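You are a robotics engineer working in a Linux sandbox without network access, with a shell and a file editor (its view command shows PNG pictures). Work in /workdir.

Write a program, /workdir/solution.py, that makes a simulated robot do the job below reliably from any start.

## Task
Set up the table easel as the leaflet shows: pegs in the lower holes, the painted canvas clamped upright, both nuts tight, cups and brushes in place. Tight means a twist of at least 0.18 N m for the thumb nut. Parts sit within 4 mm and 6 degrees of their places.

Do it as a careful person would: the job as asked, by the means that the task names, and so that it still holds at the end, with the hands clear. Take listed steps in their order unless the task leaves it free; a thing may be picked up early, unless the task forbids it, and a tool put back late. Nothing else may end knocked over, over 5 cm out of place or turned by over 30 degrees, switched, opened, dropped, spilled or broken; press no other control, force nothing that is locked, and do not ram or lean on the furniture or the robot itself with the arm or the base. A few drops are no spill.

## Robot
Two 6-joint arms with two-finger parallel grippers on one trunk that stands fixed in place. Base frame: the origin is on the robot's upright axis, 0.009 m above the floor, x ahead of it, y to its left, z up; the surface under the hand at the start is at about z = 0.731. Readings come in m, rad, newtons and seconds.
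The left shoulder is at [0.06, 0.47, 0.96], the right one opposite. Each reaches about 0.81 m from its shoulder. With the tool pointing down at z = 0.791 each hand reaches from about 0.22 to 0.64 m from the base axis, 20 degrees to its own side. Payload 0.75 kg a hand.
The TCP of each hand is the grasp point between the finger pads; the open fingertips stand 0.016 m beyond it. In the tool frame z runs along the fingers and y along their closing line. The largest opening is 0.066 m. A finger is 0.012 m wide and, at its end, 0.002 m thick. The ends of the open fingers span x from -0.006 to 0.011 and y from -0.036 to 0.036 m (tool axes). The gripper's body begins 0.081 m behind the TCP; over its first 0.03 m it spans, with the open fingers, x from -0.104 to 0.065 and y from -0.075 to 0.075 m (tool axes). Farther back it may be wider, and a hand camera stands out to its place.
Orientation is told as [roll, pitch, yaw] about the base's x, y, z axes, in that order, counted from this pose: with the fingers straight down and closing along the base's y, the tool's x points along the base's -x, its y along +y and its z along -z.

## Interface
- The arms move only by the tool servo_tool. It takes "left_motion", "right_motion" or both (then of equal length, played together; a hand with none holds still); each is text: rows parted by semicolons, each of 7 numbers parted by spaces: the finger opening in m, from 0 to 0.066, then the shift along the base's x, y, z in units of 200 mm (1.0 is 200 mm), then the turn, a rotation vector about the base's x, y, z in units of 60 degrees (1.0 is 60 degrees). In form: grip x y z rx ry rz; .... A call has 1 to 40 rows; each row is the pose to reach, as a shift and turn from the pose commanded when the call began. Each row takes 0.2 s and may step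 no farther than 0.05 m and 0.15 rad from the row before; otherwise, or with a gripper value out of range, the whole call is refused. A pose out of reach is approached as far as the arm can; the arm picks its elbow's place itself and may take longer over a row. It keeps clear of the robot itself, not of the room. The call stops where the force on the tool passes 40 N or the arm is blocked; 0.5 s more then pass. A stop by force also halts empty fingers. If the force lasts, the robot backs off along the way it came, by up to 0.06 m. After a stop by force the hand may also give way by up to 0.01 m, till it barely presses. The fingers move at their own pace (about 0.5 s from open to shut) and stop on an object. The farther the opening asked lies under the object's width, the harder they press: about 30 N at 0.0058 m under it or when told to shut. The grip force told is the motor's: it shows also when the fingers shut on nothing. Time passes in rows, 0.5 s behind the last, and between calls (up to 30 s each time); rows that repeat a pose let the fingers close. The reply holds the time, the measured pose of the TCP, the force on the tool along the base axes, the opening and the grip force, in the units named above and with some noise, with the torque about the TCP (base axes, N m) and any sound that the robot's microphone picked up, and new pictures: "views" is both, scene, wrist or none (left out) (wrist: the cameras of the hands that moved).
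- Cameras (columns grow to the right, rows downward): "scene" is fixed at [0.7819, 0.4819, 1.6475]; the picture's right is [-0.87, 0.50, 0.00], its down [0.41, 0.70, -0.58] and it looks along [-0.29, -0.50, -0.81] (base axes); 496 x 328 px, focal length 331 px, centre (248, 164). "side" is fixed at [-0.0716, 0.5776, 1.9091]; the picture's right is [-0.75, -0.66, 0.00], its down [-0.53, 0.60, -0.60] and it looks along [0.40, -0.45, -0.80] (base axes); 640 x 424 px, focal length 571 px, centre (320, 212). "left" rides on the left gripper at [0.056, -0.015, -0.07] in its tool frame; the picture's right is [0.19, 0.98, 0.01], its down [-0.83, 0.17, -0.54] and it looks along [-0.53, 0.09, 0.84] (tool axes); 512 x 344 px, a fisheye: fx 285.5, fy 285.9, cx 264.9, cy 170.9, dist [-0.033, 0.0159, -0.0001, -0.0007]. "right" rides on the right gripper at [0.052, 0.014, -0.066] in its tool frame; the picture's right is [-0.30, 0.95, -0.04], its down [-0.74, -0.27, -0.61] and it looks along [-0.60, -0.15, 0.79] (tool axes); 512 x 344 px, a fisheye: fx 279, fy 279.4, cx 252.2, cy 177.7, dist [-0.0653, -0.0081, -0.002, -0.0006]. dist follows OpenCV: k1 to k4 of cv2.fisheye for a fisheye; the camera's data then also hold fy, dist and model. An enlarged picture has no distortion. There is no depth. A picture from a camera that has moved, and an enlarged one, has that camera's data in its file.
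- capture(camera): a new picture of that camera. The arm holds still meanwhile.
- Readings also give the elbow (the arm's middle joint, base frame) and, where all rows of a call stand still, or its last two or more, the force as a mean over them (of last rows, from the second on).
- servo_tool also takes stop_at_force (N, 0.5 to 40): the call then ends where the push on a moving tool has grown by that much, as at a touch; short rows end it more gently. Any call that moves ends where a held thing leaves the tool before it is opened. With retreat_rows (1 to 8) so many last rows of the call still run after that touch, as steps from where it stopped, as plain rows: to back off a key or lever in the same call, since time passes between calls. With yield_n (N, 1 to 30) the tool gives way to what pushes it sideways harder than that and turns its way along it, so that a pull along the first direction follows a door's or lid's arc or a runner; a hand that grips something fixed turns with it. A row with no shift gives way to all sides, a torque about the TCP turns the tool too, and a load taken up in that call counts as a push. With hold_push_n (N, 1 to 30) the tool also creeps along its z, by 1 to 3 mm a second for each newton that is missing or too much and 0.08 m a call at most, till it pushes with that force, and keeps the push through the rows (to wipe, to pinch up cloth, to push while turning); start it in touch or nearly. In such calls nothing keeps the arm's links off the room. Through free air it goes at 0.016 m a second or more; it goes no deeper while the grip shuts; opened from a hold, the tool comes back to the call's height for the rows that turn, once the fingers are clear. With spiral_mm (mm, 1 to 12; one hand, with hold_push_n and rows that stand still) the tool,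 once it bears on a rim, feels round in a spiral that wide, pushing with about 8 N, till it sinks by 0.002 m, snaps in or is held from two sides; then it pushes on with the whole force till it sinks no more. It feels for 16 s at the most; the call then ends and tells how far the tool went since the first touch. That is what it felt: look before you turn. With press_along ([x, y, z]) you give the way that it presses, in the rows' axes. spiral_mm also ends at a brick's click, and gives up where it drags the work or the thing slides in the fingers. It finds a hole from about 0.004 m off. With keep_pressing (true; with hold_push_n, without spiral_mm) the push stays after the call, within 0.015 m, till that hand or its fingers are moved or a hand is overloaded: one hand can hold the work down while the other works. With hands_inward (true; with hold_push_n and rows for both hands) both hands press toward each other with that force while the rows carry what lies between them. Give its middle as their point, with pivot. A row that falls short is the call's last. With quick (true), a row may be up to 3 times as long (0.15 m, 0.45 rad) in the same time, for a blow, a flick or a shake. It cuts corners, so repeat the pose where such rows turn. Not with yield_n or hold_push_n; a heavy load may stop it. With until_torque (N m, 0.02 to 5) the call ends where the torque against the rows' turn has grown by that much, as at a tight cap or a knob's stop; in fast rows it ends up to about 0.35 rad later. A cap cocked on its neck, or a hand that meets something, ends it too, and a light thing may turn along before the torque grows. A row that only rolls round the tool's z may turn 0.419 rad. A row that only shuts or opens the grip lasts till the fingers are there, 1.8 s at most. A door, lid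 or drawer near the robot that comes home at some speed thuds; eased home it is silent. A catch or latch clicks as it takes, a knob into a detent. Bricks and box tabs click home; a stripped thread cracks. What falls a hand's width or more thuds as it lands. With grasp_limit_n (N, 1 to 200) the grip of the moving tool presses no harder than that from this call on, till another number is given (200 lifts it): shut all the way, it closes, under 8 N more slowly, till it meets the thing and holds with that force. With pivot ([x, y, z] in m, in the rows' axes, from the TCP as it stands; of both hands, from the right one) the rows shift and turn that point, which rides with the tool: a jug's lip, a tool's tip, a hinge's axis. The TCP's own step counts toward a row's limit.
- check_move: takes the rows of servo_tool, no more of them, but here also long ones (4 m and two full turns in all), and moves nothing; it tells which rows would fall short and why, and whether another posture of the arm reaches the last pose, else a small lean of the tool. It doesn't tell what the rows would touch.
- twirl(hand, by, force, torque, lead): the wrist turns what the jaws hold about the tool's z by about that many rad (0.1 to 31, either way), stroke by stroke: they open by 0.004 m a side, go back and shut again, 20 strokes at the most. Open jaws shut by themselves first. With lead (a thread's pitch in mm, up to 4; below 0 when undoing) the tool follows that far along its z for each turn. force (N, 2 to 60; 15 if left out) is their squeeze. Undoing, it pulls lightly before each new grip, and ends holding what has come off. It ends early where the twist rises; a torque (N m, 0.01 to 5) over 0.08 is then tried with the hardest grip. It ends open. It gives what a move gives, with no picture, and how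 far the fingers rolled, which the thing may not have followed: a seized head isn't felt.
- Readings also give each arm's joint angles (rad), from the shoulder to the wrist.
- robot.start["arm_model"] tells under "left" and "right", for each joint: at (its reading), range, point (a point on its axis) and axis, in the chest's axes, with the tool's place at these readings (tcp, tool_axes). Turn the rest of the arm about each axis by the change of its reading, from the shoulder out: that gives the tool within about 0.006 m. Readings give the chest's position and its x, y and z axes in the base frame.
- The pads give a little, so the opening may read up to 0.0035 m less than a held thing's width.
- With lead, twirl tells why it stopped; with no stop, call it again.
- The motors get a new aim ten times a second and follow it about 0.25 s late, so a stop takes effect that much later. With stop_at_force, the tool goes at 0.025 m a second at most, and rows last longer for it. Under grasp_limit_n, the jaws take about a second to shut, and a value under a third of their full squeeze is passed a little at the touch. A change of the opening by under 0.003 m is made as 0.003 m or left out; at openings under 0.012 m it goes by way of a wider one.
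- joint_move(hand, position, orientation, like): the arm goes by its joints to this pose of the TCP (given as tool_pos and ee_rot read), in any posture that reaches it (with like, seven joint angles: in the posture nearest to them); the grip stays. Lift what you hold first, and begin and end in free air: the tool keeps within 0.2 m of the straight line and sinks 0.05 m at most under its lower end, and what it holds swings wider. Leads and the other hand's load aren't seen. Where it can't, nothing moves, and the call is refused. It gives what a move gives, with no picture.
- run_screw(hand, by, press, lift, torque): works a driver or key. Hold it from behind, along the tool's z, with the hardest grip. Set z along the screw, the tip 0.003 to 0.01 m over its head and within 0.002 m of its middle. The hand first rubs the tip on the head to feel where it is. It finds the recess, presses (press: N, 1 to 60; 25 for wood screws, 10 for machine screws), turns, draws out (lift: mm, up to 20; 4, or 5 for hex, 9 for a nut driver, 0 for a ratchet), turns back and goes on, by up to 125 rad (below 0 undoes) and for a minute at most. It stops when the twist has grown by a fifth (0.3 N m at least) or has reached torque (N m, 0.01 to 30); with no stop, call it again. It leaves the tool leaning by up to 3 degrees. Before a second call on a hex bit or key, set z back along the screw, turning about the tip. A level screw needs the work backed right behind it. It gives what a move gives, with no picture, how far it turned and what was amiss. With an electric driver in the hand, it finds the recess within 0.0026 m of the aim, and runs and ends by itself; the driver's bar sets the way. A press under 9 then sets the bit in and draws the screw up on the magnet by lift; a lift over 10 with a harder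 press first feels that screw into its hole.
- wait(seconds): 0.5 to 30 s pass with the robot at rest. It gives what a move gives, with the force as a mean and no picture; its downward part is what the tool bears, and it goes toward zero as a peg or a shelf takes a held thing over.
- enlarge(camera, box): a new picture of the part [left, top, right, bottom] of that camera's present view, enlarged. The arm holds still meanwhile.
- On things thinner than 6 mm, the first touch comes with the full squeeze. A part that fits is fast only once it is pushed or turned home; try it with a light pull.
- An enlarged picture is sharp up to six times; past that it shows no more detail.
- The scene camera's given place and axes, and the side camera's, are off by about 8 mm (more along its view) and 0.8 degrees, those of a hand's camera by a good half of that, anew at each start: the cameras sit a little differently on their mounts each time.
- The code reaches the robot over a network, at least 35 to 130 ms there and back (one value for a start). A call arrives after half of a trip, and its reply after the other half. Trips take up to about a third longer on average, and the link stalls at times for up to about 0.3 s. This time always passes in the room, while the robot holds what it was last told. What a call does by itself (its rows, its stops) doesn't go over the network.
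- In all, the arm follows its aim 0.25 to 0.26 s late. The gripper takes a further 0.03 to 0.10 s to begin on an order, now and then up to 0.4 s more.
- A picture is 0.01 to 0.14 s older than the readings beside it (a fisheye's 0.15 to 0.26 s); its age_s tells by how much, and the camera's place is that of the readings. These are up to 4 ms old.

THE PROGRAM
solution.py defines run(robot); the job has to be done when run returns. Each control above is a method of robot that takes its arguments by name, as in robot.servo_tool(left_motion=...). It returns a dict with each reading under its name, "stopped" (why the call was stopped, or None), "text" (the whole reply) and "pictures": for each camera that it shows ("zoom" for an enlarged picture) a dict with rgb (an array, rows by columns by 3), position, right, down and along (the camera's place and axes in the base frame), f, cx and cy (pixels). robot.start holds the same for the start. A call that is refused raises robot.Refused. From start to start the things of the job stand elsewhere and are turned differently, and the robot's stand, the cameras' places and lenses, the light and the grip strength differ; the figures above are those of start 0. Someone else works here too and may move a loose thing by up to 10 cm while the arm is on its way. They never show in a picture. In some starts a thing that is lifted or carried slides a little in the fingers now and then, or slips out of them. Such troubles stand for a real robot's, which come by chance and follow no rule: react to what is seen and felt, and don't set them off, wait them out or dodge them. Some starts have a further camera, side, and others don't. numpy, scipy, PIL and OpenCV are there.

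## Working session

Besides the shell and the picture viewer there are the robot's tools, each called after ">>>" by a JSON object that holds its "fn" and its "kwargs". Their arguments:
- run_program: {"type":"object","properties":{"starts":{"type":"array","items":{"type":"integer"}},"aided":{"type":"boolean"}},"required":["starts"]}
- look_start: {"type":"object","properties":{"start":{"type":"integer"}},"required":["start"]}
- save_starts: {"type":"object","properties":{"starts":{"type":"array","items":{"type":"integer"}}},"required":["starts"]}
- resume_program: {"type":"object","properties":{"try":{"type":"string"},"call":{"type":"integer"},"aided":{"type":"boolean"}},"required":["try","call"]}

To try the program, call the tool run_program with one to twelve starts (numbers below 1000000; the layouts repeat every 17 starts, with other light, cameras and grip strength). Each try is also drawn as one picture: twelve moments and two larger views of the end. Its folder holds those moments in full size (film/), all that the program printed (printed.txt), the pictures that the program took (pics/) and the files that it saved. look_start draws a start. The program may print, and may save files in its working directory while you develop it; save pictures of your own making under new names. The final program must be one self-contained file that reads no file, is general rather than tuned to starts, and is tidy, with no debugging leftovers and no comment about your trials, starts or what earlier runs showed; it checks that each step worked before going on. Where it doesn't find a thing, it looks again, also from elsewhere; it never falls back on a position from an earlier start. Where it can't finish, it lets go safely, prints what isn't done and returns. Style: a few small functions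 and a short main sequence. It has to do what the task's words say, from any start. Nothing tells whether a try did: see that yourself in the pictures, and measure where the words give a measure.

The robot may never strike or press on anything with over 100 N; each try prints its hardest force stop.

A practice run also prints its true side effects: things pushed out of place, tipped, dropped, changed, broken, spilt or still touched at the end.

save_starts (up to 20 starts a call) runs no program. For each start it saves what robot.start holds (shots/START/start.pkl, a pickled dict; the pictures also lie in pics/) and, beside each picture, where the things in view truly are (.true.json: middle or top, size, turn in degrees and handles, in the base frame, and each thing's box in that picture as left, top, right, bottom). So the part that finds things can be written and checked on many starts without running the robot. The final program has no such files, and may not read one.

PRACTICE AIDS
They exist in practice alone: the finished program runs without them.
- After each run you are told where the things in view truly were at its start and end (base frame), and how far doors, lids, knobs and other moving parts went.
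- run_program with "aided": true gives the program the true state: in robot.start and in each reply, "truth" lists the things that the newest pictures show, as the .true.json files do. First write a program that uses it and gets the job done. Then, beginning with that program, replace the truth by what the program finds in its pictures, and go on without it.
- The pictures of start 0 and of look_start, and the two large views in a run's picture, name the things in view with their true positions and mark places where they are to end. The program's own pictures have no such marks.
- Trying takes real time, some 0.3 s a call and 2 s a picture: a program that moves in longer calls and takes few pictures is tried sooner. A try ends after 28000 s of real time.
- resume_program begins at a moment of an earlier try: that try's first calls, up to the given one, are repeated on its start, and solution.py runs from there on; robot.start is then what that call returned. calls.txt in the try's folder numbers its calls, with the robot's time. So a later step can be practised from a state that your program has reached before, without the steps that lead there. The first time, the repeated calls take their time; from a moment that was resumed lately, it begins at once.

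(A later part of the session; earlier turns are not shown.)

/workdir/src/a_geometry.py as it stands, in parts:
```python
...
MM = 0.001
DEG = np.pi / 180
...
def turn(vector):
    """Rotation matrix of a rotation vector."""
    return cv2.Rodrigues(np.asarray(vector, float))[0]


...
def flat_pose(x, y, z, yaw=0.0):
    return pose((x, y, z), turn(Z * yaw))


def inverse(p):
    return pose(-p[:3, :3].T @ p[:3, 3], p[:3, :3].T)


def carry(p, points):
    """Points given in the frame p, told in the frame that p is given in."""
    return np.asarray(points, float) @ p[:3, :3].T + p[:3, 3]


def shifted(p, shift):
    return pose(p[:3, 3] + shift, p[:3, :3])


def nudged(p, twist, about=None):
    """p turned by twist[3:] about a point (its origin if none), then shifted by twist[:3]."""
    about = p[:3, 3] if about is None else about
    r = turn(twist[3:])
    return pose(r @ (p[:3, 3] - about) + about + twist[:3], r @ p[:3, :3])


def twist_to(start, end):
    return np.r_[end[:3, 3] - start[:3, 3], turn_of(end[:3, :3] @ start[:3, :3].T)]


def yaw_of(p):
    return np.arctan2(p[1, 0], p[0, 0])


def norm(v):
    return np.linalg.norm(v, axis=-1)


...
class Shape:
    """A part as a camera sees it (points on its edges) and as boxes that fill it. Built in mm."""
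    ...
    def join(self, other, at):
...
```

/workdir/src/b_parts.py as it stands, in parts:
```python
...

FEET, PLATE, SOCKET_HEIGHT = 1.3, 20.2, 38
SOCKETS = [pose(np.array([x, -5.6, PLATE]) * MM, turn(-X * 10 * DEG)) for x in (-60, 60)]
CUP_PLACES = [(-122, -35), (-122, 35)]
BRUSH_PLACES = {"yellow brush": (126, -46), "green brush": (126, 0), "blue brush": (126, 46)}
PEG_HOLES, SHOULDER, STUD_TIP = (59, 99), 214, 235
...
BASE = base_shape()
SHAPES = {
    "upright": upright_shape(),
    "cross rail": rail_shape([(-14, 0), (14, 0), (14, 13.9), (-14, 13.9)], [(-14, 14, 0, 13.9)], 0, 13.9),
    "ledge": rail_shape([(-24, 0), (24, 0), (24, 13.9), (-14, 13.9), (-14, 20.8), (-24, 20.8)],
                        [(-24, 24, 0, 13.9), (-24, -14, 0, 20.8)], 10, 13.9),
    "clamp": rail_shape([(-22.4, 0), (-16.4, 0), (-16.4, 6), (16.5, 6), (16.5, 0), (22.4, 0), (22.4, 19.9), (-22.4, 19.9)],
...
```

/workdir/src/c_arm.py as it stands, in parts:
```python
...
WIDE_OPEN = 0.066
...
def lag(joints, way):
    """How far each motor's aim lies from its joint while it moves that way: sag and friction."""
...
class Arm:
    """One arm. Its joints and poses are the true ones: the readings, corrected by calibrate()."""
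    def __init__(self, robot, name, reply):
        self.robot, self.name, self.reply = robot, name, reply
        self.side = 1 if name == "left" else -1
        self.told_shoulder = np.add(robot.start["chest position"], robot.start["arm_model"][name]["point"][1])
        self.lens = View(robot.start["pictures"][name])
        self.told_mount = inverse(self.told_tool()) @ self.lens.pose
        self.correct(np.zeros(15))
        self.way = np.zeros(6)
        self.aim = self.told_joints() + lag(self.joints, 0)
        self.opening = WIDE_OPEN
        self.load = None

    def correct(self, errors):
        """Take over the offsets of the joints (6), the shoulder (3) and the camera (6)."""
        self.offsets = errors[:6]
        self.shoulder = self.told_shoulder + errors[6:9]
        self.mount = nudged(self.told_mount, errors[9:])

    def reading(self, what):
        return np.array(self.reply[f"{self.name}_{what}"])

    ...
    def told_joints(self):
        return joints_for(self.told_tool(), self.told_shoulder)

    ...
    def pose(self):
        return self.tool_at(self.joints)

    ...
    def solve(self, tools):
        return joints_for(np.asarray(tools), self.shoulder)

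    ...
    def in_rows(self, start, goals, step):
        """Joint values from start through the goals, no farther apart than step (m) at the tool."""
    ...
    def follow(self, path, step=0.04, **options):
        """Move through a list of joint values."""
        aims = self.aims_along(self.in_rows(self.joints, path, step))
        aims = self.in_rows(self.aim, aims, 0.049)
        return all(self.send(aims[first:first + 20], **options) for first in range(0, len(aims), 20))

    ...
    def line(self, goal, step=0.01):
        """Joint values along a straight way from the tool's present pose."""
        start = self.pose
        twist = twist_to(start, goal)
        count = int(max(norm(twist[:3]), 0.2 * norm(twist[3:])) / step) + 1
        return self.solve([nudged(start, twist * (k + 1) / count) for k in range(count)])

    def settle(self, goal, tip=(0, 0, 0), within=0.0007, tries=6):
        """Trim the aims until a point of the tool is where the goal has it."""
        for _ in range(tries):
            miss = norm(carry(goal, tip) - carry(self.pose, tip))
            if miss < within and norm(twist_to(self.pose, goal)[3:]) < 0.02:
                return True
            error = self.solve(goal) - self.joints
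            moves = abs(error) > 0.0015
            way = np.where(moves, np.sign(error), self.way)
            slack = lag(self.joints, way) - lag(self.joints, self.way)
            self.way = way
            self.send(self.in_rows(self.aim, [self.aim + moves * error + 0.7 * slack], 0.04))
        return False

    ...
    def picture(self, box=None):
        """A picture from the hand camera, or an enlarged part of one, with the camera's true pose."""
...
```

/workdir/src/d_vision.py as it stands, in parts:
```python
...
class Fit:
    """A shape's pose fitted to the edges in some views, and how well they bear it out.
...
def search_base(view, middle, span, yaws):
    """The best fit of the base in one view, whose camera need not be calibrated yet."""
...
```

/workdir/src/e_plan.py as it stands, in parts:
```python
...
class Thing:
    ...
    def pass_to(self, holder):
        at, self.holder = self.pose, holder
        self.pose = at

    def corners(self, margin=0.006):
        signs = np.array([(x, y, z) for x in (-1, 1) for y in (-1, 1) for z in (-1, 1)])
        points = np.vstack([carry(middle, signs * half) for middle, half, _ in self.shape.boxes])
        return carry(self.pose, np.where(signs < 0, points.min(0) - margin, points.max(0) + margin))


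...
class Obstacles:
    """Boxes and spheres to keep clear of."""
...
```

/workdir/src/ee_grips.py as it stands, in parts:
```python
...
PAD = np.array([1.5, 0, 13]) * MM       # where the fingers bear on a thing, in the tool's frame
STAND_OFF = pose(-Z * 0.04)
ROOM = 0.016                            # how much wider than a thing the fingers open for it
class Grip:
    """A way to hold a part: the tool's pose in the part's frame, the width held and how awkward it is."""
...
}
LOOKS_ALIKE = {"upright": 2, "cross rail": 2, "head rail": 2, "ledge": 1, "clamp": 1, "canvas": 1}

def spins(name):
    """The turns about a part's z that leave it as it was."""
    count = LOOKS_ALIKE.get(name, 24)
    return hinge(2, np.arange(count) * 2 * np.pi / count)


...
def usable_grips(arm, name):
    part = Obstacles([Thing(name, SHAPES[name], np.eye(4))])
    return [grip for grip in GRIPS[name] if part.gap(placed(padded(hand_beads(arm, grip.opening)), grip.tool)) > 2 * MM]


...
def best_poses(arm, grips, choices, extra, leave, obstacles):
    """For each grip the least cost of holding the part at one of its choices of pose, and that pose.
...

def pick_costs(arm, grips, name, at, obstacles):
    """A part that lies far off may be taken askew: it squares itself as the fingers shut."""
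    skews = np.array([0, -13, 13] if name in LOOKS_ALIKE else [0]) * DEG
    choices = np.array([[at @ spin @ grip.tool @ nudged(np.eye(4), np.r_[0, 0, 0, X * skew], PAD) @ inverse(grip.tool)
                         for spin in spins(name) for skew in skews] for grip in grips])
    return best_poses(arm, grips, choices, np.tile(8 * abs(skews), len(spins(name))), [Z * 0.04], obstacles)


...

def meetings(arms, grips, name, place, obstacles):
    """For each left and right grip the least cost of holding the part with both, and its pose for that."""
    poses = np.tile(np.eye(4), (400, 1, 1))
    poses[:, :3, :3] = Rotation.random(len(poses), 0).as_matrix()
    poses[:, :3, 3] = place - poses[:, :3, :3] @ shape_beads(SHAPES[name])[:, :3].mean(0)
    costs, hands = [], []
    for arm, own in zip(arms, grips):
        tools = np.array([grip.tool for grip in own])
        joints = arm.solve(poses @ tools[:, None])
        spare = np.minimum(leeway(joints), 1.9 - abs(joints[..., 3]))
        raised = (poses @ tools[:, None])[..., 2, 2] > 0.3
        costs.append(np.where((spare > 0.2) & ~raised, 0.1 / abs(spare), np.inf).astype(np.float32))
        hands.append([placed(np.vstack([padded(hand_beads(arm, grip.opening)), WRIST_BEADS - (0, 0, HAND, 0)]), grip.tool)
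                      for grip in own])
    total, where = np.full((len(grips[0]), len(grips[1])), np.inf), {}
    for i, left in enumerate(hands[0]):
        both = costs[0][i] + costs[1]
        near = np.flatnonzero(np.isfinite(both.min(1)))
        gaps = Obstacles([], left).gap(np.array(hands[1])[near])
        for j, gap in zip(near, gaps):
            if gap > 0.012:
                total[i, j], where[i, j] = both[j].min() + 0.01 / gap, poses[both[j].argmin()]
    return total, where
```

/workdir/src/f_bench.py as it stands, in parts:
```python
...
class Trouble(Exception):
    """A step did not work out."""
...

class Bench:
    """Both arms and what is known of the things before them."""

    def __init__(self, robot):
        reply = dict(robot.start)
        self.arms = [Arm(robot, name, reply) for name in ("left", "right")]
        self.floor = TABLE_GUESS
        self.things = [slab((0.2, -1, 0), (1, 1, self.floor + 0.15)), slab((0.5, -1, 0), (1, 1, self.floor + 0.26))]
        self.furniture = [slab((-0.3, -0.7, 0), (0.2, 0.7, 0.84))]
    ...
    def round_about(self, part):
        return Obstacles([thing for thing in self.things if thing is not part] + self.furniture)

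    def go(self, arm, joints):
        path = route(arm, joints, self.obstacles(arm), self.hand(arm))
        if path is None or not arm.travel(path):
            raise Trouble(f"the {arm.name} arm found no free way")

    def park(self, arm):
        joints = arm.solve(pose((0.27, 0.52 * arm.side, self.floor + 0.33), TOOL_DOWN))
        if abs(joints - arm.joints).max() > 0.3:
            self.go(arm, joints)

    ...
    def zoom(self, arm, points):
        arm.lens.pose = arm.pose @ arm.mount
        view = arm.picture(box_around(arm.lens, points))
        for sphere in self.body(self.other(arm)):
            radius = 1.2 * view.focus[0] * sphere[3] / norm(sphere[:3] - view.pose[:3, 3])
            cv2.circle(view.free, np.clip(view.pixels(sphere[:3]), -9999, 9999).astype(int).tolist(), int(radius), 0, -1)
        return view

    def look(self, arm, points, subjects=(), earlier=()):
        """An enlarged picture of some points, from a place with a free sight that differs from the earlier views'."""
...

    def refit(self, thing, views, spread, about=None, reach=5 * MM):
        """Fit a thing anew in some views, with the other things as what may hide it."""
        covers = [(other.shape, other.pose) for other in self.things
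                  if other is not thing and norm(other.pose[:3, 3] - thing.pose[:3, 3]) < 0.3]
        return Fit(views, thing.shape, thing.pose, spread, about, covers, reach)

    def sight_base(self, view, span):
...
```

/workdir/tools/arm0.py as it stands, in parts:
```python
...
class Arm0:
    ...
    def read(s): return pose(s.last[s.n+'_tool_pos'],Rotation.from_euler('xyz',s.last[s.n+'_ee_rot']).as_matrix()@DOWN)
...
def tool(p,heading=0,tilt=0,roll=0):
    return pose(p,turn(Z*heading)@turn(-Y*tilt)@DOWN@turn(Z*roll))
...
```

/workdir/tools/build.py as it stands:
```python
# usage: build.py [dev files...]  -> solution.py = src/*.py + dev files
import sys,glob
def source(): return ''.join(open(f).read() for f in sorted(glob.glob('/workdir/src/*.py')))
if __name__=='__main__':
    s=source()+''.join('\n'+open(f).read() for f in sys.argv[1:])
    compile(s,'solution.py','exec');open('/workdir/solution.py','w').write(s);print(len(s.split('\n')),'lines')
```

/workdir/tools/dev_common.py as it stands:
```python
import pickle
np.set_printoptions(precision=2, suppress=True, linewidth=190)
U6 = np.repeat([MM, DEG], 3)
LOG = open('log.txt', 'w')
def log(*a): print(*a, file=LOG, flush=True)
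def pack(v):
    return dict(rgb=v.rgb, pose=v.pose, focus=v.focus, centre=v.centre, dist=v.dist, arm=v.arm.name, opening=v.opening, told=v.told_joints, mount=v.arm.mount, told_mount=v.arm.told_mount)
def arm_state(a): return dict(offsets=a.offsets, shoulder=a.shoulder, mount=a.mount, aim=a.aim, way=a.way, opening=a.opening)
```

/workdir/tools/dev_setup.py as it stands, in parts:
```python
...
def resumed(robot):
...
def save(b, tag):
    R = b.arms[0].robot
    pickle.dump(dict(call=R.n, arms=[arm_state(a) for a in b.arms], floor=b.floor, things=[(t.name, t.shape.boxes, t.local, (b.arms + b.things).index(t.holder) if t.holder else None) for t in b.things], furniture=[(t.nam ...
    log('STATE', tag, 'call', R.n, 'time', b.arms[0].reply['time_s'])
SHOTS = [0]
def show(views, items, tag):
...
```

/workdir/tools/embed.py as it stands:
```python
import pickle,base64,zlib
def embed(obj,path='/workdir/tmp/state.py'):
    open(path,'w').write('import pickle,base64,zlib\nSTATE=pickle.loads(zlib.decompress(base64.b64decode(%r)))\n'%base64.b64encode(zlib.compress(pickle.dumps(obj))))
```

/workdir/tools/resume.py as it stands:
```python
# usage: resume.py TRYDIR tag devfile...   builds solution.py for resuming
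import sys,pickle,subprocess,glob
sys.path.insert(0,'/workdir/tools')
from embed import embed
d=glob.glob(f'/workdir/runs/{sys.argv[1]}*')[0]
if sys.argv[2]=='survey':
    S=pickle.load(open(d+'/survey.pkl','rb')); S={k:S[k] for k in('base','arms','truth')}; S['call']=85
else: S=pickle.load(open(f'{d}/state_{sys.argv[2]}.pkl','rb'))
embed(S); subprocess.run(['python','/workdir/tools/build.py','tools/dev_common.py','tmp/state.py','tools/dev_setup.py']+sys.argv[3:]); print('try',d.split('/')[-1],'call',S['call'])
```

View /workdir/tmp/m.png

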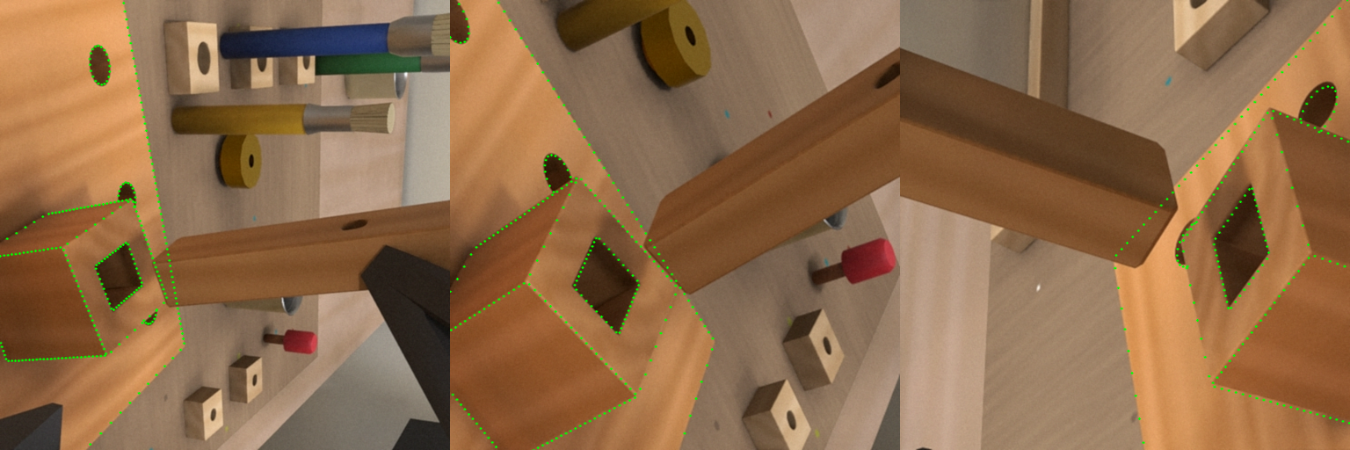

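```bash
cd /workdir && python - <<'E'
p='src/c_arm.py'; s=open(p).read()
s=s.replace('''            self.way = np.zeros(6)
            self.aim = self.told_joints() + lag(self.joints, 0)
            return False
        self.aim = aims[-1]
        return True
''','''            self.aim = self.told_joints()
            return False
        self.aim = aims[-1]
        return True

    def relax(self):
        """Stop pressing on whatever the hand touches."""
        self.way = np.zeros(6)
        self.send(self.in_rows(self.aim, [self.told_joints() + lag(self.joints, 0)], 0.02))
''')
s=s.replace("        self.load = None\n","")
s=s.replace('''    def settle(self''','''    def slide(self, goal, step=0.01):
        return self.follow(self.line(goal), step)

    def settle(self''')
open(p,'w').write(s)

p='src/b_parts.py'; s=open(p).read()
s=s.replace("FEET, PLATE, SOCKET_HEIGHT = 1.3, 20.2, 38","FEET, PLATE, SOCKET_FLOOR, SOCKET_HEIGHT = 1.3, 20.2, 2, 38")
open(p,'w').write(s)

p='src/ee_grips.py'; s=open(p).read()
a=s.index("def pick_costs"); b=s.index("def meetings")
s=s[:a]+'''def pick_costs(arm, grips, part, obstacles):
    """A rail that lies too far off may be taken askew."""
    skews = np.array([0, -15, 15, -28, 28] if part.name in RAILS else [0]) * DEG
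    choices = np.array([[nudged(at, np.r_[0, 0, 0, Z * skew], carry(at @ grip.tool, PAD))
                         for at in part.pose @ spins(part.name) for skew in skews] for grip in grips])
    return best_poses(arm, grips, choices, np.resize(15 * abs(skews), choices.shape[1]), [Z * 0.04], obstacles)


def place_costs(arm, grips, seat, obstacles):
    leave = [seat.pose[:3, :3] @ seat.hover * share for share in (0.5, 1)]
    choices = np.array([seat.pose @ pose(axes=turn(X * lean)) @ spin for spin in spins(seat.name) for lean in seat.leans])
    return best_poses(arm, grips, choices[None], np.resize(3 * np.abs(seat.leans), len(choices)), leave, obstacles)


'''+s[b:]
s=s.replace('LOOKS_ALIKE = {','RAILS = ("cross rail", "ledge", "clamp", "head rail")\nLOOKS_ALIKE = {')
s+='''

class Plan:
    """For every grip of either hand, what it costs to get the part from there to its seat, and the next move.

    A move is a place, or the index of the other hand's grip, with the part's pose there."""

    def __init__(self, bench, part, seat):
        self.arms, self.obstacles = bench.arms, bench.round_about(part)
        self.grips = [usable_grips(arm, part.name) for arm in self.arms]
        for arm, own in zip(self.arms, self.grips):
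            if part.holder is arm:
                own.append(Grip(inverse(part.local), float(arm.reading("width")), np.inf))
        self.holds = [(arm, grip) for arm, own in zip(self.arms, self.grips) for grip in own]
        self.awkward = np.array([grip.cost for _, grip in self.holds])
        if part.holder in self.arms:
            start = np.where(np.isinf(self.awkward), 0, np.inf)
        else:
            start, self.picks = self.for_all(pick_costs, part)
            start += self.awkward
        self.rest, self.moves = np.full(len(start), np.inf), {}
        self.add_place(seat, 0)
        onward = self.rest + self.awkward
        for stand in bench.stands(part.name):
            self.add_place(stand, 2 + (self.for_all(pick_costs, stand)[0] + onward).min())
        if (start + self.rest).min() > 3.5:
            self.add_handovers(part.name, np.array([0.3, 0, bench.floor + 0.38]))
        self.first = (start + self.rest).argmin()
        self.cost = (start + self.rest).min()

    def for_all(self, costs_of, thing):
        each = [costs_of(arm, own, thing, self.obstacles) for arm, own in zip(self.arms, self.grips)]
        return [np.concatenate(column) for column in zip(*each)]

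    def offer(self, hold, cost, move):
        if cost < self.rest[hold]:
            self.rest[hold], self.moves[hold] = cost, move

    def add_place(self, place, then):
        for hold, (cost, at) in enumerate(zip(*self.for_all(place_costs, place))):
            self.offer(hold, cost + then, (place, at))

    def add_handovers(self, name, where):
        pairs = meetings(self.arms, self.grips, name, where)
        for left, right, cost, at in pairs * 2:
            for giver, taker in ((left, right), (right, left)):
                self.offer(giver, 2 + cost + self.awkward[taker] + self.rest[taker], (taker, at))
'''
s=s.replace('''def meetings(arms, grips, name, place, obstacles):
    """For each left and right grip the least cost of holding the part with both, and its pose for that."""''','''def meetings(arms, grips, name, place):
    """The pairs of grips with which both hands can hold the part at a place: both indices, cost, the part's pose."""''')
s=s.replace('''    total, where = np.full((len(grips[0]), len(grips[1])), np.inf), {}
    for i, left in enumerate(hands[0]):
        both = costs[0][i] + costs[1]
        near = np.flatnonzero(np.isfinite(both.min(1)))
        gaps = Obstacles([], left).gap(np.array(hands[1])[near])
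        for j, gap in zip(near, gaps):
            if gap > 0.012:
                total[i, j], where[i, j] = both[j].min() + 0.01 / gap, poses[both[j].argmin()]
    return total, where
''','''    pairs, right_hands = [], np.array(hands[1])
    for i, left_hand in enumerate(hands[0]):
        both = costs[0][i] + costs[1]
        near = np.flatnonzero(np.isfinite(both.min(1)))
        pairs += [(i, len(hands[0]) + j, both[j].min() + 0.015 / gap, poses[both[j].argmin()])
                  for j, gap in zip(near, Obstacles([], left_hand).gap(right_hands[near])) if gap > 0.012]
    return pairs
''')
open(p,'w').write(s)

p='src/f_bench.py'; s=open(p).read()
s=s.replace('''class Bench:''','''class Seat(Thing):
    """Where a part goes on the base. It comes down its own z by depth (mm); mark is what it has to meet."""

    def __init__(self, name, base, at, depth, mark=BASE, tight=False, leans=(0,), aside=0):
        super().__init__(name, SHAPES[name], at)
        self.holder, self.depth, self.mark, self.tight, self.leans = base, depth * MM, mark, tight, np.array(leans) * DEG
        self.hover = np.array([0, -aside, depth + 14]) * MM


def mm(x, y, z, axes=None):
    return pose(np.array([x, y, z]) * MM, axes)


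def leaflet_steps(base):
    feet = [socket @ mm(0, 0, SOCKET_FLOOR) for socket in SOCKETS]
    middle = feet[0] @ mm(60, 0, 0)
    posts = [Shape().join(SHAPES["upright"], foot) for foot in feet]
    both = Shape().join(posts[0], np.eye(4)).join(posts[1], np.eye(4))
    peg = mm(0, 9, PEG_HOLES[0], turn(X * 90 * DEG))
    return [*(Seat("upright", base, foot, 36, tight=True) for foot in feet),
            Seat("cross rail", base, middle @ mm(0, 0, 36), STUD_TIP - 36, both),
            *(Seat("peg", base, foot @ peg, 16, post, tight=True) for foot, post in zip(feet, posts)),
            Seat("ledge", base, middle @ mm(0, -10, 66), STUD_TIP - 66, both),
            Seat("canvas", base, middle @ mm(0, -15.5, 80), 7, both, leans=(2, 6, 10), aside=10),
            Seat("clamp", base, middle @ mm(0, -6.5, 174), STUD_TIP - 174, both),
            Seat("head rail", base, middle @ mm(0, 0, SHOULDER), STUD_TIP - SHOULDER, both),
            *(Seat("nut", base, foot @ mm(0, 0, 226), STUD_TIP - 226, post) for foot, post in zip(feet, posts)),
            *(Seat("cup", base, mm(*place, PLATE - 10), 10, tight=True) for place in CUP_PLACES),
            *(Seat(name, base, mm(*place, PLATE - 16), 16, tight=True) for name, place in BRUSH_PLACES.items())]


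class Bench:''')
s=s.replace('''    def go(self, arm''','''    def stands(self, name):
        """Places on the base where a small part can be set down to be taken anew."""
        if name == "peg":
            return [Seat(name, self.base, mm(*place, PLATE - 16), 16) for place in BRUSH_PLACES.values()]
        return [Seat(name, self.base, mm(0, y, PLATE), 0) for y in (-56, 56) if name in ("nut", "cup")]

    def go(self, arm''')
s=s.replace('''    def refit(self, thing, views, spread, about=None, reach=5 * MM):
        """Fit a thing anew in some views, with the other things as what may hide it."""
        covers = [(other.shape, other.pose) for other in self.things
                  if other is not thing and norm(other.pose[:3, 3] - thing.pose[:3, 3]) < 0.3]
        return Fit(views, thing.shape, thing.pose, spread, about, covers, reach)
''','''    def look_twice(self, arm, points, subjects):
        first = self.look(arm, points, subjects)
        return [first, self.look(arm, points, subjects, [first])]

    def refit(self, thing, views, spread, about=None, reach=5 * MM):
        """Fit a thing anew in some views, with the other things as what may hide it."""
        covers = [(other.shape, other.pose) for other in self.things
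                  if other is not thing and norm(other.pose[:3, 3] - thing.pose[:3, 3]) < 0.3]
        return Fit(views, thing.shape, thing.pose, spread, about, covers, reach)

    def register(self, views, seat, part):
        """Shift the views' cameras so that each sees the seat's mark just where the model has it."""
        covers = [(thing.shape, thing.pose) for thing in self.things if thing is part or thing.name != seat.mark_name]
        for view in views:
            fit = Fit([view], seat.mark, self.base.pose, [0.002, 0.002, 0.0005] + [1e-4] * 3, view.pose, covers, 4 * MM)
            if fit.support > 0.4:
                view.pose = shifted(view.pose, self.base.pose[:3, 3] - fit.pose[:3, 3])

    def find_base(self, arm):
        """Make sure where the base stands now."""
        on_table = [0.005, 0.005, 1e-5, 1e-5, 1e-5, 0.03]
        for attempt in range(3):
            view = self.look(arm, self.base.corners(0.02 + 0.04 * attempt) * (1, 1, 0) + Z * (self.floor + 0.03), [self.base])
            fit = self.refit(self.base, [view], on_table)
            if fit.support < 0.6:
                found = search_base(view, self.base.pose[:3, 3], 0.13, yaw_of(self.base.pose) + np.arange(-30, 31, 2) * DEG)
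                self.base.pose = flat_pose(*found.pose[:2, 3], self.base.pose[2, 3], yaw_of(found.pose))
                fit = self.refit(self.base, [view], on_table)
            if fit.support > 0.6:
                self.base.pose = fit.pose
                return
        raise Trouble("the base is not to be seen")
''')
s=s.replace("        self.hover = np.array","        self.mark_name = \"base\" if mark is BASE else \"upright\"\n        self.hover = np.array")
open(p,'w').write(s)
E
cat > src/h_skills.py <<'E'


# ---------------------------------------------------------------- handling

LOOSE = [0.005] * 3 + [0.05, 0.05, 0.15]
IN_HAND = [0.004] * 3 + [0.08, 0.15, 0.08]
SHIFT_ONLY = [0.002] * 3 + [0.004] * 3
GRIP_FORCE = {"cup": 15, "canvas": 25}


def round_point(centre, radius):
    return centre + np.vstack([np.eye(3), -np.eye(3)]) * radius


def update(bench, part, views, spread, about=None, reach=5 * MM):
    fit = bench.refit(part, views, spread, about, reach)
    if fit.support < 0.45:
        raise Trouble(f"the {part.name} is not where it should be")
    part.pose = fit.pose


def inspect(bench, arm, part):
    update(bench, part, bench.look_twice(arm, part.corners(0.012), [part]), LOOSE)


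def holds(arm, width):
    return width - 0.005 < arm.reading("width") < width + 0.01


def take(bench, arm, part, grip, at):
    """Close the fingers on a part. at is the pose that it has in this grip."""
    turned = inverse(part.pose) @ at
    arm.opening = grip.opening
    bench.go(arm, arm.solve(at @ grip.tool @ STAND_OFF))
    update(bench, part, [bench.zoom(arm, part.corners(0.012))], SHIFT_ONLY)
    goal = part.pose @ turned @ grip.tool
    for back in (0.02, 0):
        arm.slide(shifted(goal @ pose(-Z * back), Z * MM))
        arm.settle(goal @ pose(-Z * back), PAD, 0.0008 + back / 20, tries=3)
    arm.grip(0, grasp_limit_n=GRIP_FORCE.get(part.name, 200))
    if not holds(arm, grip.width):
        let_go(arm, grip.opening)
        raise Trouble(f"the fingers missed the {part.name}")
    giver = part.holder
    part.holder, part.local = arm, inverse(grip.tool)
    if giver in bench.arms:
        let_go(giver)
    else:
        arm.slide(shifted(goal, Z * 0.04))


def let_go(arm, opening=None):
    arm.relax()
    arm.grip(opening or min(float(arm.reading("width")) + ROOM, WIDE_OPEN))
    arm.slide(arm.pose @ STAND_OFF)


def check_hold(bench, arm, part):
    """See how the part sits in the fingers."""
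    update(bench, part, [arm.picture()], IN_HAND, arm.pose @ pose(PAD), 7 * MM)


def line_up(bench, arm, part, seat, at):
    """Bring the part before its seat, and let the other hand's camera measure the one against the other."""
    other = bench.other(arm)
    at = inverse(bench.base.pose) @ at
    bench.find_base(other)
    at = bench.base.pose @ at
    bench.park(other)
    bench.go(arm, arm.solve(shifted(at, seat.pose[:3, :3] @ seat.hover) @ inverse(part.local)))
    mouth = seat.pose @ pose(Z * (seat.depth + 0.008))
    points = np.vstack([round_point(carry(mouth, (x, 0, 0)), 0.028) for x in ((-0.06, 0.06) if part.name in RAILS + ("canvas",) else (0,))])
    views = bench.look_twice(other, points, [part] + [thing for thing in bench.things if thing.name == seat.mark_name])
    update(bench, part, views + [arm.picture()], IN_HAND, arm.pose @ pose(PAD))
    bench.register(views, seat, part)
    update(bench, part, views, SHIFT_ONLY, reach=3 * MM)
    bench.park(other)
    return at


def height_over(part, at):
    return carry(inverse(at), part.pose[:3, 3])[2]


def lower(arm, part, seat, at):
    """Lead the part down into its seat."""
    def goal(height):
        return shifted(at, seat.pose[:3, 2] * height) @ inverse(part.local)

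    arm.slide(goal(seat.depth + 0.004), 0.005)
    arm.settle(goal(seat.depth + 0.004), part.local[:3, 3], tries=4)
    if seat.tight:
        arm.slide(goal(seat.depth - 0.002), 0.002)
        arm.send([arm.aim] * 3, hold_push_n=10, spiral_mm=3, press_along=(-seat.pose[:3, 2]).tolist())
    else:
        for height in np.linspace(seat.depth, -0.003, int(seat.depth / 0.025) + 2)[1:]:
            arm.slide(goal(height), 0.005)
            if height_over(part, seat.pose) > height + 0.009:
                break


def set_down(bench, arm, part, seat, at):
    at = line_up(bench, arm, part, seat, at)
    lower(arm, part, seat, at)
    part.pass_to(bench.base)
    let_go(arm)


def fetch(bench, part, seat):
    """Take the part, and pass it on or set it down and take it anew, till a hand holds it fit for its seat."""
    for _ in range(6):
        if part.holder not in bench.arms:
            arm = bench.arms[int(part.pose[1, 3] < 0)]
            bench.park(bench.other(arm))
            inspect(bench, arm, part)
        plan = Plan(bench, part, seat)
        if np.isinf(plan.cost):
            raise Trouble(f"no hand can get the {part.name} to its place")
        arm, grip = plan.holds[plan.first]
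        goal, at = plan.moves[plan.first]
        if part.holder is not arm:
            bench.park(bench.other(arm))
            take(bench, arm, part, grip, plan.picks[plan.first])
            check_hold(bench, arm, part)
        elif goal is seat:
            return arm, at
        elif isinstance(goal, Seat):
            set_down(bench, arm, part, goal, at)
        else:
            taker, grip = plan.holds[goal]
            bench.park(taker)
            bench.go(arm, arm.solve(at @ inverse(part.local)))
            inspect(bench, taker, part)
            take(bench, taker, part, grip, part.pose)
            bench.park(arm)
            check_hold(bench, taker, part)
    raise Trouble(f"the {part.name} won't sit right in the hand")
E
cat > tools/dev_trace.py <<'E'
MAIN = Bench
def st(a, tag, ref=None):
    log(' ', tag, a.name[0], 't', a.reply['time_s'], 'F', a.reading('wrist_force'), 'w', round(a.reading('width') / MM, 1), 'g', a.reading('grasp_force'), '' if ref is None else twist_to(ref, a.pose) / U6)
_refit = Bench.refit
def refit(b, th, views, spread, about=None, reach=5 * MM):
    f = _refit(b, th, views, spread, about, reach); import sys
    tag = sys._getframe(2).f_code.co_name
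    show(views, [(th.shape, f.pose)], tag + '_' + th.name)
    log(' ', SHOTS[0], tag, th.name, 'moved', twist_to(th.pose, f.pose) / U6, 'sup', round(f.support, 2), f.count); return f
Bench.refit = refit
_register = Bench.register
def register(b, views, seat, part):
    p = [v.pose[:3, 3].copy() for v in views]; _register(b, views, seat, part); show(views, [(seat.mark, b.base.pose)], 'register'); log(' ', SHOTS[0], 'register', [(v.pose[:3, 3] - q) / MM for v, q in zip(views, p)])
Bench.register = register
_plan = Plan.__init__
def plan_init(p, b, part, seat):
    _plan(p, b, part, seat); a, g = p.holds[p.first]; m = p.moves.get(p.first, [None])[0]
    log('  plan', part.name, round(p.cost, 2), a.name, 'pad', carry(g.tool, PAD) / MM, 'z', g.tool[:3, 2], 'y', g.tool[:3, 1], 'seat' if m is seat else 'stand' if isinstance(m, Seat) else m)
Plan.__init__ = plan_init
WATCH = []
_send = Arm.send
def send(a, aims, **o):
    r = _send(a, aims, **o)
    if WATCH: part, at = WATCH; log('    ', twist_to(np.eye(4), inverse(at) @ part.pose) / U6, 'F', a.reading('wrist_force'), 'T', a.reading('ft_torque'), 'w', round(a.reading('width') / MM, 1), a.reply['time_s'], list(o))
    return r
Arm.send = send
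_lower = lower
def lower(arm, part, seat, at):
    save(BENCH[0], 'hover%d' % arm.robot.n); WATCH[:] = part, at
    try: return _lower(arm, part, seat, at)
    finally: WATCH[:] = []
BENCH = []
def verify(b, arm, part, seat):
    at = min(seat.pose @ spins(part.name), key=lambda p: norm(twist_to(p, part.pose)[3:])); part.pose = at
    inspect(b, arm, part); e = twist_to(np.eye(4), inverse(at) @ part.pose) / U6; log('VERIFY', part.name, e); print(part.name, e)
    if norm(e[:3]) < 3: part.pose = seat.pose
def steps(b, ks):
    BENCH[:] = [b]; S = leaflet_steps(b.base)
    for k in ks:
        seat = S[k]; log('STEP', k, seat.name)
        part = min((t for t in b.things if t.name == seat.name and t.holder is not b.base), key=lambda t: norm(t.pose[:3, 3] - seat.pose[:3, 3]))
        arm, at = fetch(b, part, seat); set_down(b, arm, part, seat, at); verify(b, arm, part, seat); save(b, 'done%d' % k)
E
cat > tmp/e2.py <<'E'
def run(robot):
    t0 = time.time(); b = resumed(robot); steps(b, [0, 1, 2]); print(time.time() - t0)
E
python tools/resume.py 013_start0 survey tools/dev_trace.py tmp/e2.py
```

```text
1471 lines
try 013_start0 call 85
```

>>> {"fn": "resume_program", "kwargs": {"try": "013_start0", "call": 85}}

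```text
start 0: the program crashed; ended at 349 s after 113 calls; force stops 0; side effects: none; picture: runs/018_start0/film.png
truly, at the start (base frame, m): easel base middle [0.469, -0.031, 0.768], turned -83.0 degrees; easel upright middle [0.635, 0.056, 0.854], turned 87.0 degrees; rest peg middle [0.364, -0.325, 0.754], turned -155.0 degrees; easel upright middle [0.603, -0.083, 0.854], turned 98.0 degrees; rest peg middle [0.355, 0.012, 0.754], turned 116.0 degrees; cross rail middle [0.375, 0.284, 0.744], turned 65.0 degrees; picture ledge middle [0.467, 0.24, 0.747], turned 76.0 degrees; top clamp middle [0.567, 0.263, 0.747], turned -106.0 degrees; head rail middle [0.663, 0.224, 0.743], turned -98.0 degrees; painted canvas middle [0.623, -0.319, 0.787], turned 87.0 degrees; dipper cup middle [0.415, -0.284, 0.756], turned 107.0 degrees; dipper cup middle [0.499, -0.517, 0.75], turned -92.0 degrees; blue stencil brush middle [0.53, -0.293, 0.797], turned -135.0 degrees; green stencil brush middle [0.514, -0.401, 0.792], turned -108.0 degrees; yellow stencil brush middle [0.503, -0.238, 0.787], turned -61.0 degrees; thumb nut middle [0.336, -0.142, 0.744], turned -28.0 degrees
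truly, at the end (base frame, m): easel base middle [0.469, -0.031, 0.768], turned -83.0 degrees; easel upright middle [0.477, 0.03, 0.877], turned 97.0 degrees; rest peg middle [0.364, -0.325, 0.754], turned -155.0 degrees; easel upright middle [0.618, -0.07, 0.757], turned 131.0 degrees; rest peg middle [0.355, 0.012, 0.754], turned 116.0 degrees; cross rail middle [0.375, 0.284, 0.744], turned 65.0 degrees; picture ledge middle [0.467, 0.24, 0.747], turned 76.0 degrees; top clamp middle [0.567, 0.263, 0.747], turned -106.0 degrees; head rail middle [0.663, 0.224, 0.743], turned -98.0 degrees; painted canvas middle [0.623, -0.319, 0.787], turned 87.0 degrees; dipper cup middle [0.415, -0.284, 0.756], turned 107.0 degrees; dipper cup middle [0.499, -0.517, 0.75], turned -92.0 degrees; blue stencil brush middle [0.53, -0.293, 0.797], turned -135.0 degrees; green stencil brush middle [0.514, -0.401, 0.792], turned -108.0 degrees; yellow stencil brush middle [0.503, -0.238, 0.787], turned -61.0 degrees; thumb nut middle [0.336, -0.142, 0.744], turned -28.0 degrees
upright [0.54 0.44 0.89 0.47 0.02 0.17]
Traceback (most recent call last):
  File "solution.py", line 1470, in run
    t0 = time.time(); b = resumed(robot); steps(b, [0, 1, 2]); print(time.time() - t0)
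                                          ~~~~~^^^^^^^^^^^^^^
  File "solution.py", line 1467, in steps
    arm, at = fetch(b, part, seat); set_down(b, arm, part, seat, at); verify(b, arm, part, seat); save(b, 'done%d' % k)
                                                                      ~~~~~~^^^^^^^^^^^^^^^^^^^^
  File "solution.py", line 1460, in verify
    inspect(b, arm, part); e = twist_to(np.eye(4), inverse(at) @ part.pose) / U6; log('VERIFY', part.name, e); print(part.name, e)
    ~~~~~~~^^^^^^^^^^^^^^
  File "solution.py", line 1250, in inspect
    update(bench, part, bench.look_twice(arm, part.corners(0.012), [part]), LOOSE)
    ~~~~~~^^^^^^^^^^^^^^^^^^^^^^^^^^^^^^^^^^^^^^^^^^^^^^^^^^^^^^^^^^^^^^^^^^^^^^^^
  File "solution.py", line 1245, in update
    raise Trouble(f"the {part.name} is not where it should be")
<run_path>.Trouble: the upright is not where it should be
```

```bash
cd /workdir && cat runs/018_start0/log.txt | cut -c1-170
```

```text
STEP 0 upright
  1 inspect upright moved [ 0.88 -0.62 -0.58 -0.1   0.07 -0.76] sup 0.84 897
  plan upright 1.49 left pad [  0.   0. 115.] z [ 0.   -0.87 -0.5 ] y [1. 0. 0.] seat
  2 take upright moved [ 1.84  0.34 -1.18  0.11  0.06  0.05] sup 0.81 339
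  3 check_hold upright moved [ 3.13  0.22 -0.31 -0.06 -1.51 -0.88] sup 0.71 155
  plan upright 0.24 left pad [ -0.35   0.07 115.32] z [ 0.01 -0.85 -0.52] y [ 1.    0.02 -0.  ] seat
  4 line_up base moved [ 0.56 -0.79  0.    0.   -0.   -0.06] sup 0.94 862
  5 line_up upright moved [-2.66 -1.32  1.14 -0.31  0.77  0.27] sup 0.85 365
  6 register [array([ 0.28, -0.73, -0.01]), array([ 0.83, -0.6 ,  0.86])]
  7 line_up upright moved [ 0.55 -0.56  1.01 -0.09 -0.05 -0.11] sup 0.88 208
STATE hover126 call 126 time 211.3
     [ 0.44 -0.53 43.4   0.01  0.32  0.47] F [-0.4  0.4  1.2] T [0.03 0.02 0.06] w 16.8 212.3 []
     [ 0.72 -1.56 39.1  -0.04  0.12  0.17] F [-0.2  1.   1.3] T [-0.05 -0.01 -0.04] w 16.8 213.1 []
     [ 1.54 -0.26 39.55 -0.14 -0.62  0.03] F [-2.   3.2 -0.7] T [-0.03 -0.02 -0.09] w 16.8 213.8 []
     [-0.5   0.72 36.81  0.14 -0.19 -0.17] F [ 1.8 -4.  -0.9] T [ 0.09 -0.04  0.03] w 16.8 214.6 []
     [ 0.85  0.46 35.18  0.37 -0.22  0.04] F [ 1.9 -2.8 -1.2] T [-0.04  0.02 -0.03] w 16.8 215.3 []
     [ 0.19 -0.81 36.13  0.01  0.32  0.48] F [ 1.2 -1.6 -1.7] T [-0.1   0.04 -0.05] w 16.8 216.1 []
CALL 133 servo_tool  [('stopped', 'stopped in row 3 (left hand): it sank and bears again, or is held from two sides; the commanded pose is now the measured one'), ('time_
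     [-0.48 -6.1   1.36 -2.91  0.19  0.07] F [ 0.9 -1.5  3. ] T [0.06 0.24 0.02] w 16.8 222.4 ['hold_push_n', 'spiral_mm', 'press_along']
  8 inspect upright moved [-0.35  0.49  0.95 -0.05  0.47  0.17] sup 0.9 537
VERIFY upright [0.54 0.44 0.89 0.47 0.02 0.17]
STATE done0 call 142 time 234.3
STEP 1 upright
  9 inspect upright moved [ 0.17 -1.09 -0.52  0.    0.   -1.99] sup 0.9 971
  plan upright 1.13 right pad [ 0.  0. 70.] z [ 0.   -0.74 -0.67] y [1. 0. 0.] seat
  10 take upright moved [ 0.72  0.16 -1.12 -0.05  0.03 -0.01] sup 0.91 334
  11 check_hold upright moved [ 2.53 -0.16  0.46  0.49 -0.36 -1.25] sup 0.83 158
  plan upright 0.27 right pad [ 0.97  2.01 69.54] z [ 0.01 -0.74 -0.67] y [ 1.    0.02 -0.01] seat
  12 line_up base moved [-0.64  0.62 -0.    0.   -0.   -0.08] sup 0.93 739
  13 line_up upright moved [-3.21 -0.16  1.43 -0.39  0.71 -1.17] sup 0.84 300
  14 register [array([-0.27, -0.38, -0.07]), array([ 0.07, -0.04, -0.08])]
  15 line_up upright moved [-0.23 -0.09  0.82 -0.02 -0.04  0.01] sup 0.8 156
STATE hover182 call 182 time 315.0
     [-0.79 -0.99 41.14  0.18  0.04 -0.18] F [0.1 2.  0.4] T [-0.07  0.05 -0.09] w 16.8 316.4 []
     [-1.76 -1.77 38.6   0.09 -0.26  0.03] F [ 1.6  2.5 -1.4] T [-0.05 -0.01 -0.05] w 16.8 317.2 []
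     [ 0.35 -0.21 38.71 -0.09  0.1   0.3 ] F [ 3.1  1.3 -1.6] T [0.07 0.01 0.03] w 16.8 317.9 []
     [-1.99  0.86 38.39  0.15  0.37 -0.36] F [-0.4 -0.5 -2.5] T [ 0.02 -0.03  0.04] w 16.8 318.7 []
     [ 1.5   1.01 38.46  0.1  -0.13  0.23] F [ 1.6  1.8 -1. ] T [-0.06  0.04 -0.06] w 16.8 319.4 []
     [ 2.48  0.59 35.46 -0.07 -0.08  0.61] F [-0.3 -0.2  1.5] T [-0.02  0.05 -0.05] w 16.8 320.6 []
     [ 4.68 -3.09 34.15 -1.   -0.08  0.51] F [-2.1 -3.8  9.7] T [-0.09  0.08  0.08] w 16.8 337.8 ['hold_push_n', 'spiral_mm', 'press_along']
CALL 191 servo_tool  [('stopped', None), ('time_s', 339.7), ("right joints allow a turn about the tool's z of", [1.745, -4.189]), ('heard', 'thud')]
  16 inspect upright moved [-0.72  0.64  0.69  0.05  0.27 -2.24] sup 0.32 598
```

```bash
cd /workdir && sed -n 142,183p runs/018_start0/calls.txt | awk '{printf "%s:%s ", $2, substr($4,1,1)}'; cat > tmp/e2.py <<'E'
def run(robot):
    b = resumed(robot); R = b.arms[1]; R.slide(shifted(R.pose, Z * .04)); R.relax(); a0 = R.aim.copy(); D = []
    def rec(k): D.append((k, R.aim - a0, R.told_joints() - a0, R.reading('wrist_force'), R.reading('ft_torque'), R.reading('joint angles'), R.reply['time_s']))
    for u in list(range(0, 17)) + list(range(15, -17, -1)) + list(range(-15, 5)):
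        R.send([a0 + u * .001 * np.array([.7, 1.5, 1, 1, .7, 1])]); rec('ramp')
    amp = np.array([.006, .022, .014, .010, .006, .01])
    for k in range(16):
        t = a0 + b.chance.normal(size=6) * .003
        R.send([t + amp * (-1) ** i * (1 - i / 8) for i in range(9)]); rec('dither')
    for k in range(16):
        t = a0 + b.chance.normal(size=6) * .003
        R.send([t - amp * 2, t - amp * 2, t - amp, t]); rec('oneway')
    pickle.dump((a0, D), open('D.pkl', 'wb'))
E
python tools/resume.py 018 hover182 tools/dev_trace.py tmp/e2.py
```

```text
234.3:e 239.0:s 242.3:s 243.3:w 243.4:e 248.1:s 251.7:s 252.7:w 252.8:e 257.8:s 262.4:s 263.4:w 263.5:e 264.9:s 266.1:s 266.8:s 267.6:s 268.4:s 269.6:s 271.1:s 272.2:w 272.2:c 275.2:s 276.3:w 276.3:e 279.4:s 280.9:s 285.6:s 286.6:s 287.6:w 287.7:e 292.7:s 297.3:s 301.9:s 303.0:s 304.1:w 304.1:e 305.2:w 305.2:c 310.4:s 315.0:s 316.4:s 1482 lines
try 018_start0 call 182
```

>>> {"fn": "resume_program", "kwargs": {"try": "018_start0", "call": 182}}

```text
start 0: the program ran to its end; ended at 432 s after 106 calls; force stops 0; side effects: easel post1 is still touched; picture: runs/019_start0/film.png
truly, at the start (base frame, m): easel base middle [0.469, -0.031, 0.768], turned -83.0 degrees; easel upright middle [0.635, 0.056, 0.854], turned 87.0 degrees; rest peg middle [0.364, -0.325, 0.754], turned -155.0 degrees; easel upright middle [0.603, -0.083, 0.854], turned 98.0 degrees; rest peg middle [0.355, 0.012, 0.754], turned 116.0 degrees; cross rail middle [0.375, 0.284, 0.744], turned 65.0 degrees; picture ledge middle [0.467, 0.24, 0.747], turned 76.0 degrees; top clamp middle [0.567, 0.263, 0.747], turned -106.0 degrees; head rail middle [0.663, 0.224, 0.743], turned -98.0 degrees; painted canvas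 middle [0.623, -0.319, 0.787], turned 87.0 degrees; dipper cup middle [0.415, -0.284, 0.756], turned 107.0 degrees; dipper cup middle [0.499, -0.517, 0.75], turned -92.0 degrees; blue stencil brush middle [0.53, -0.293, 0.797], turned -135.0 degrees; green stencil brush middle [0.514, -0.401, 0.792], turned -108.0 degrees; yellow stencil brush middle [0.503, -0.238, 0.787], turned -61.0 degrees; thumb nut middle [0.336, -0.142, 0.744], turned -28.0 degrees
truly, at the end (base frame, m): easel base middle [0.469, -0.031, 0.768], turned -83.0 degrees; easel upright middle [0.477, 0.03, 0.877], turned 97.0 degrees; rest peg middle [0.364, -0.325, 0.754], turned -155.0 degrees; easel upright middle [0.499, -0.084, 0.975], turned 99.0 degrees; rest peg middle [0.355, 0.012, 0.754], turned 116.0 degrees; cross rail middle [0.375, 0.284, 0.744], turned 65.0 degrees; picture ledge middle [0.467, 0.24, 0.747], turned 76.0 degrees; top clamp middle [0.567, 0.263, 0.747], turned -106.0 degrees; head rail middle [0.663, 0.224, 0.743], turned -98.0 degrees; painted canvas middle [0.623, -0.319, 0.787], turned 87.0 degrees; dipper cup middle [0.415, -0.284, 0.756], turned 107.0 degrees; dipper cup middle [0.499, -0.517, 0.75], turned -92.0 degrees; blue stencil brush middle [0.53, -0.293, 0.797], turned -135.0 degrees; green stencil brush middle [0.514, -0.401, 0.792], turned -108.0 degrees; yellow stencil brush middle [0.503, -0.238, 0.787], turned -61.0 degrees; thumb nut middle [0.336, -0.142, 0.744], turned -28.0 degrees
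```

```bash
cd /workdir && cat > tmp/c4.py <<'E'
import pickle,numpy as np,cv2,glob
a0,D=pickle.load(open(sorted(glob.glob('runs/*/D.pkl'))[-1],'rb'))
im=np.full((3*270,6*270,3),255,np.uint8)
for r,k in enumerate(('ramp','dither','oneway')):
    A=np.array([d[1] for d in D if d[0]==k])*1000; Q=np.array([d[2] for d in D if d[0]==k])*1000
    print(k,'mean',(Q-A).mean(0).round(2),'std',(Q-A).std(0).round(2))
    for j in range(6):
        s=120/abs(A[:,j]).max()/(1 if r==0 else 1.2); P=np.c_[A[:,j]*s+135+270*j,-(Q[:,j]-(Q-A)[:,j].mean())*s+135+270*r].astype(np.int32)
        cv2.line(im,(270*j+15,270*r+255),(270*j+255,270*r+15),(200,200,200))
        if r==0: cv2.polylines(im,[P],False,(200,100,0))
        for p in P: cv2.circle(im,tuple(p.tolist()),2,(0,0,200),-1)
        cv2.putText(im,f'{k} q{j+1} +-{120/s:.0f}',(270*j+5,270*r+14),0,.45,(0,0,0))
cv2.imwrite('tmp/m.png',im); print(a0)
E
python tmp/c4.py
```

```text
ramp mean [-5.85 19.53  4.83  7.46  0.41 -7.1 ] std [ 2.67 11.31  3.42  3.83  2.75  3.75]
dither mean [-6.65 19.16  5.25  7.23  1.64 -6.89] std [1.24 3.   2.91 2.3  1.95 4.14]
oneway mean [-8.6   3.61 -0.66  2.36 -3.35 -7.44] std [1.58 2.47 4.73 3.2  3.02 3.83]
[ 0.88702395  0.50169306  1.40772642 -0.65863953  0.83050553  1.05696958]
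```

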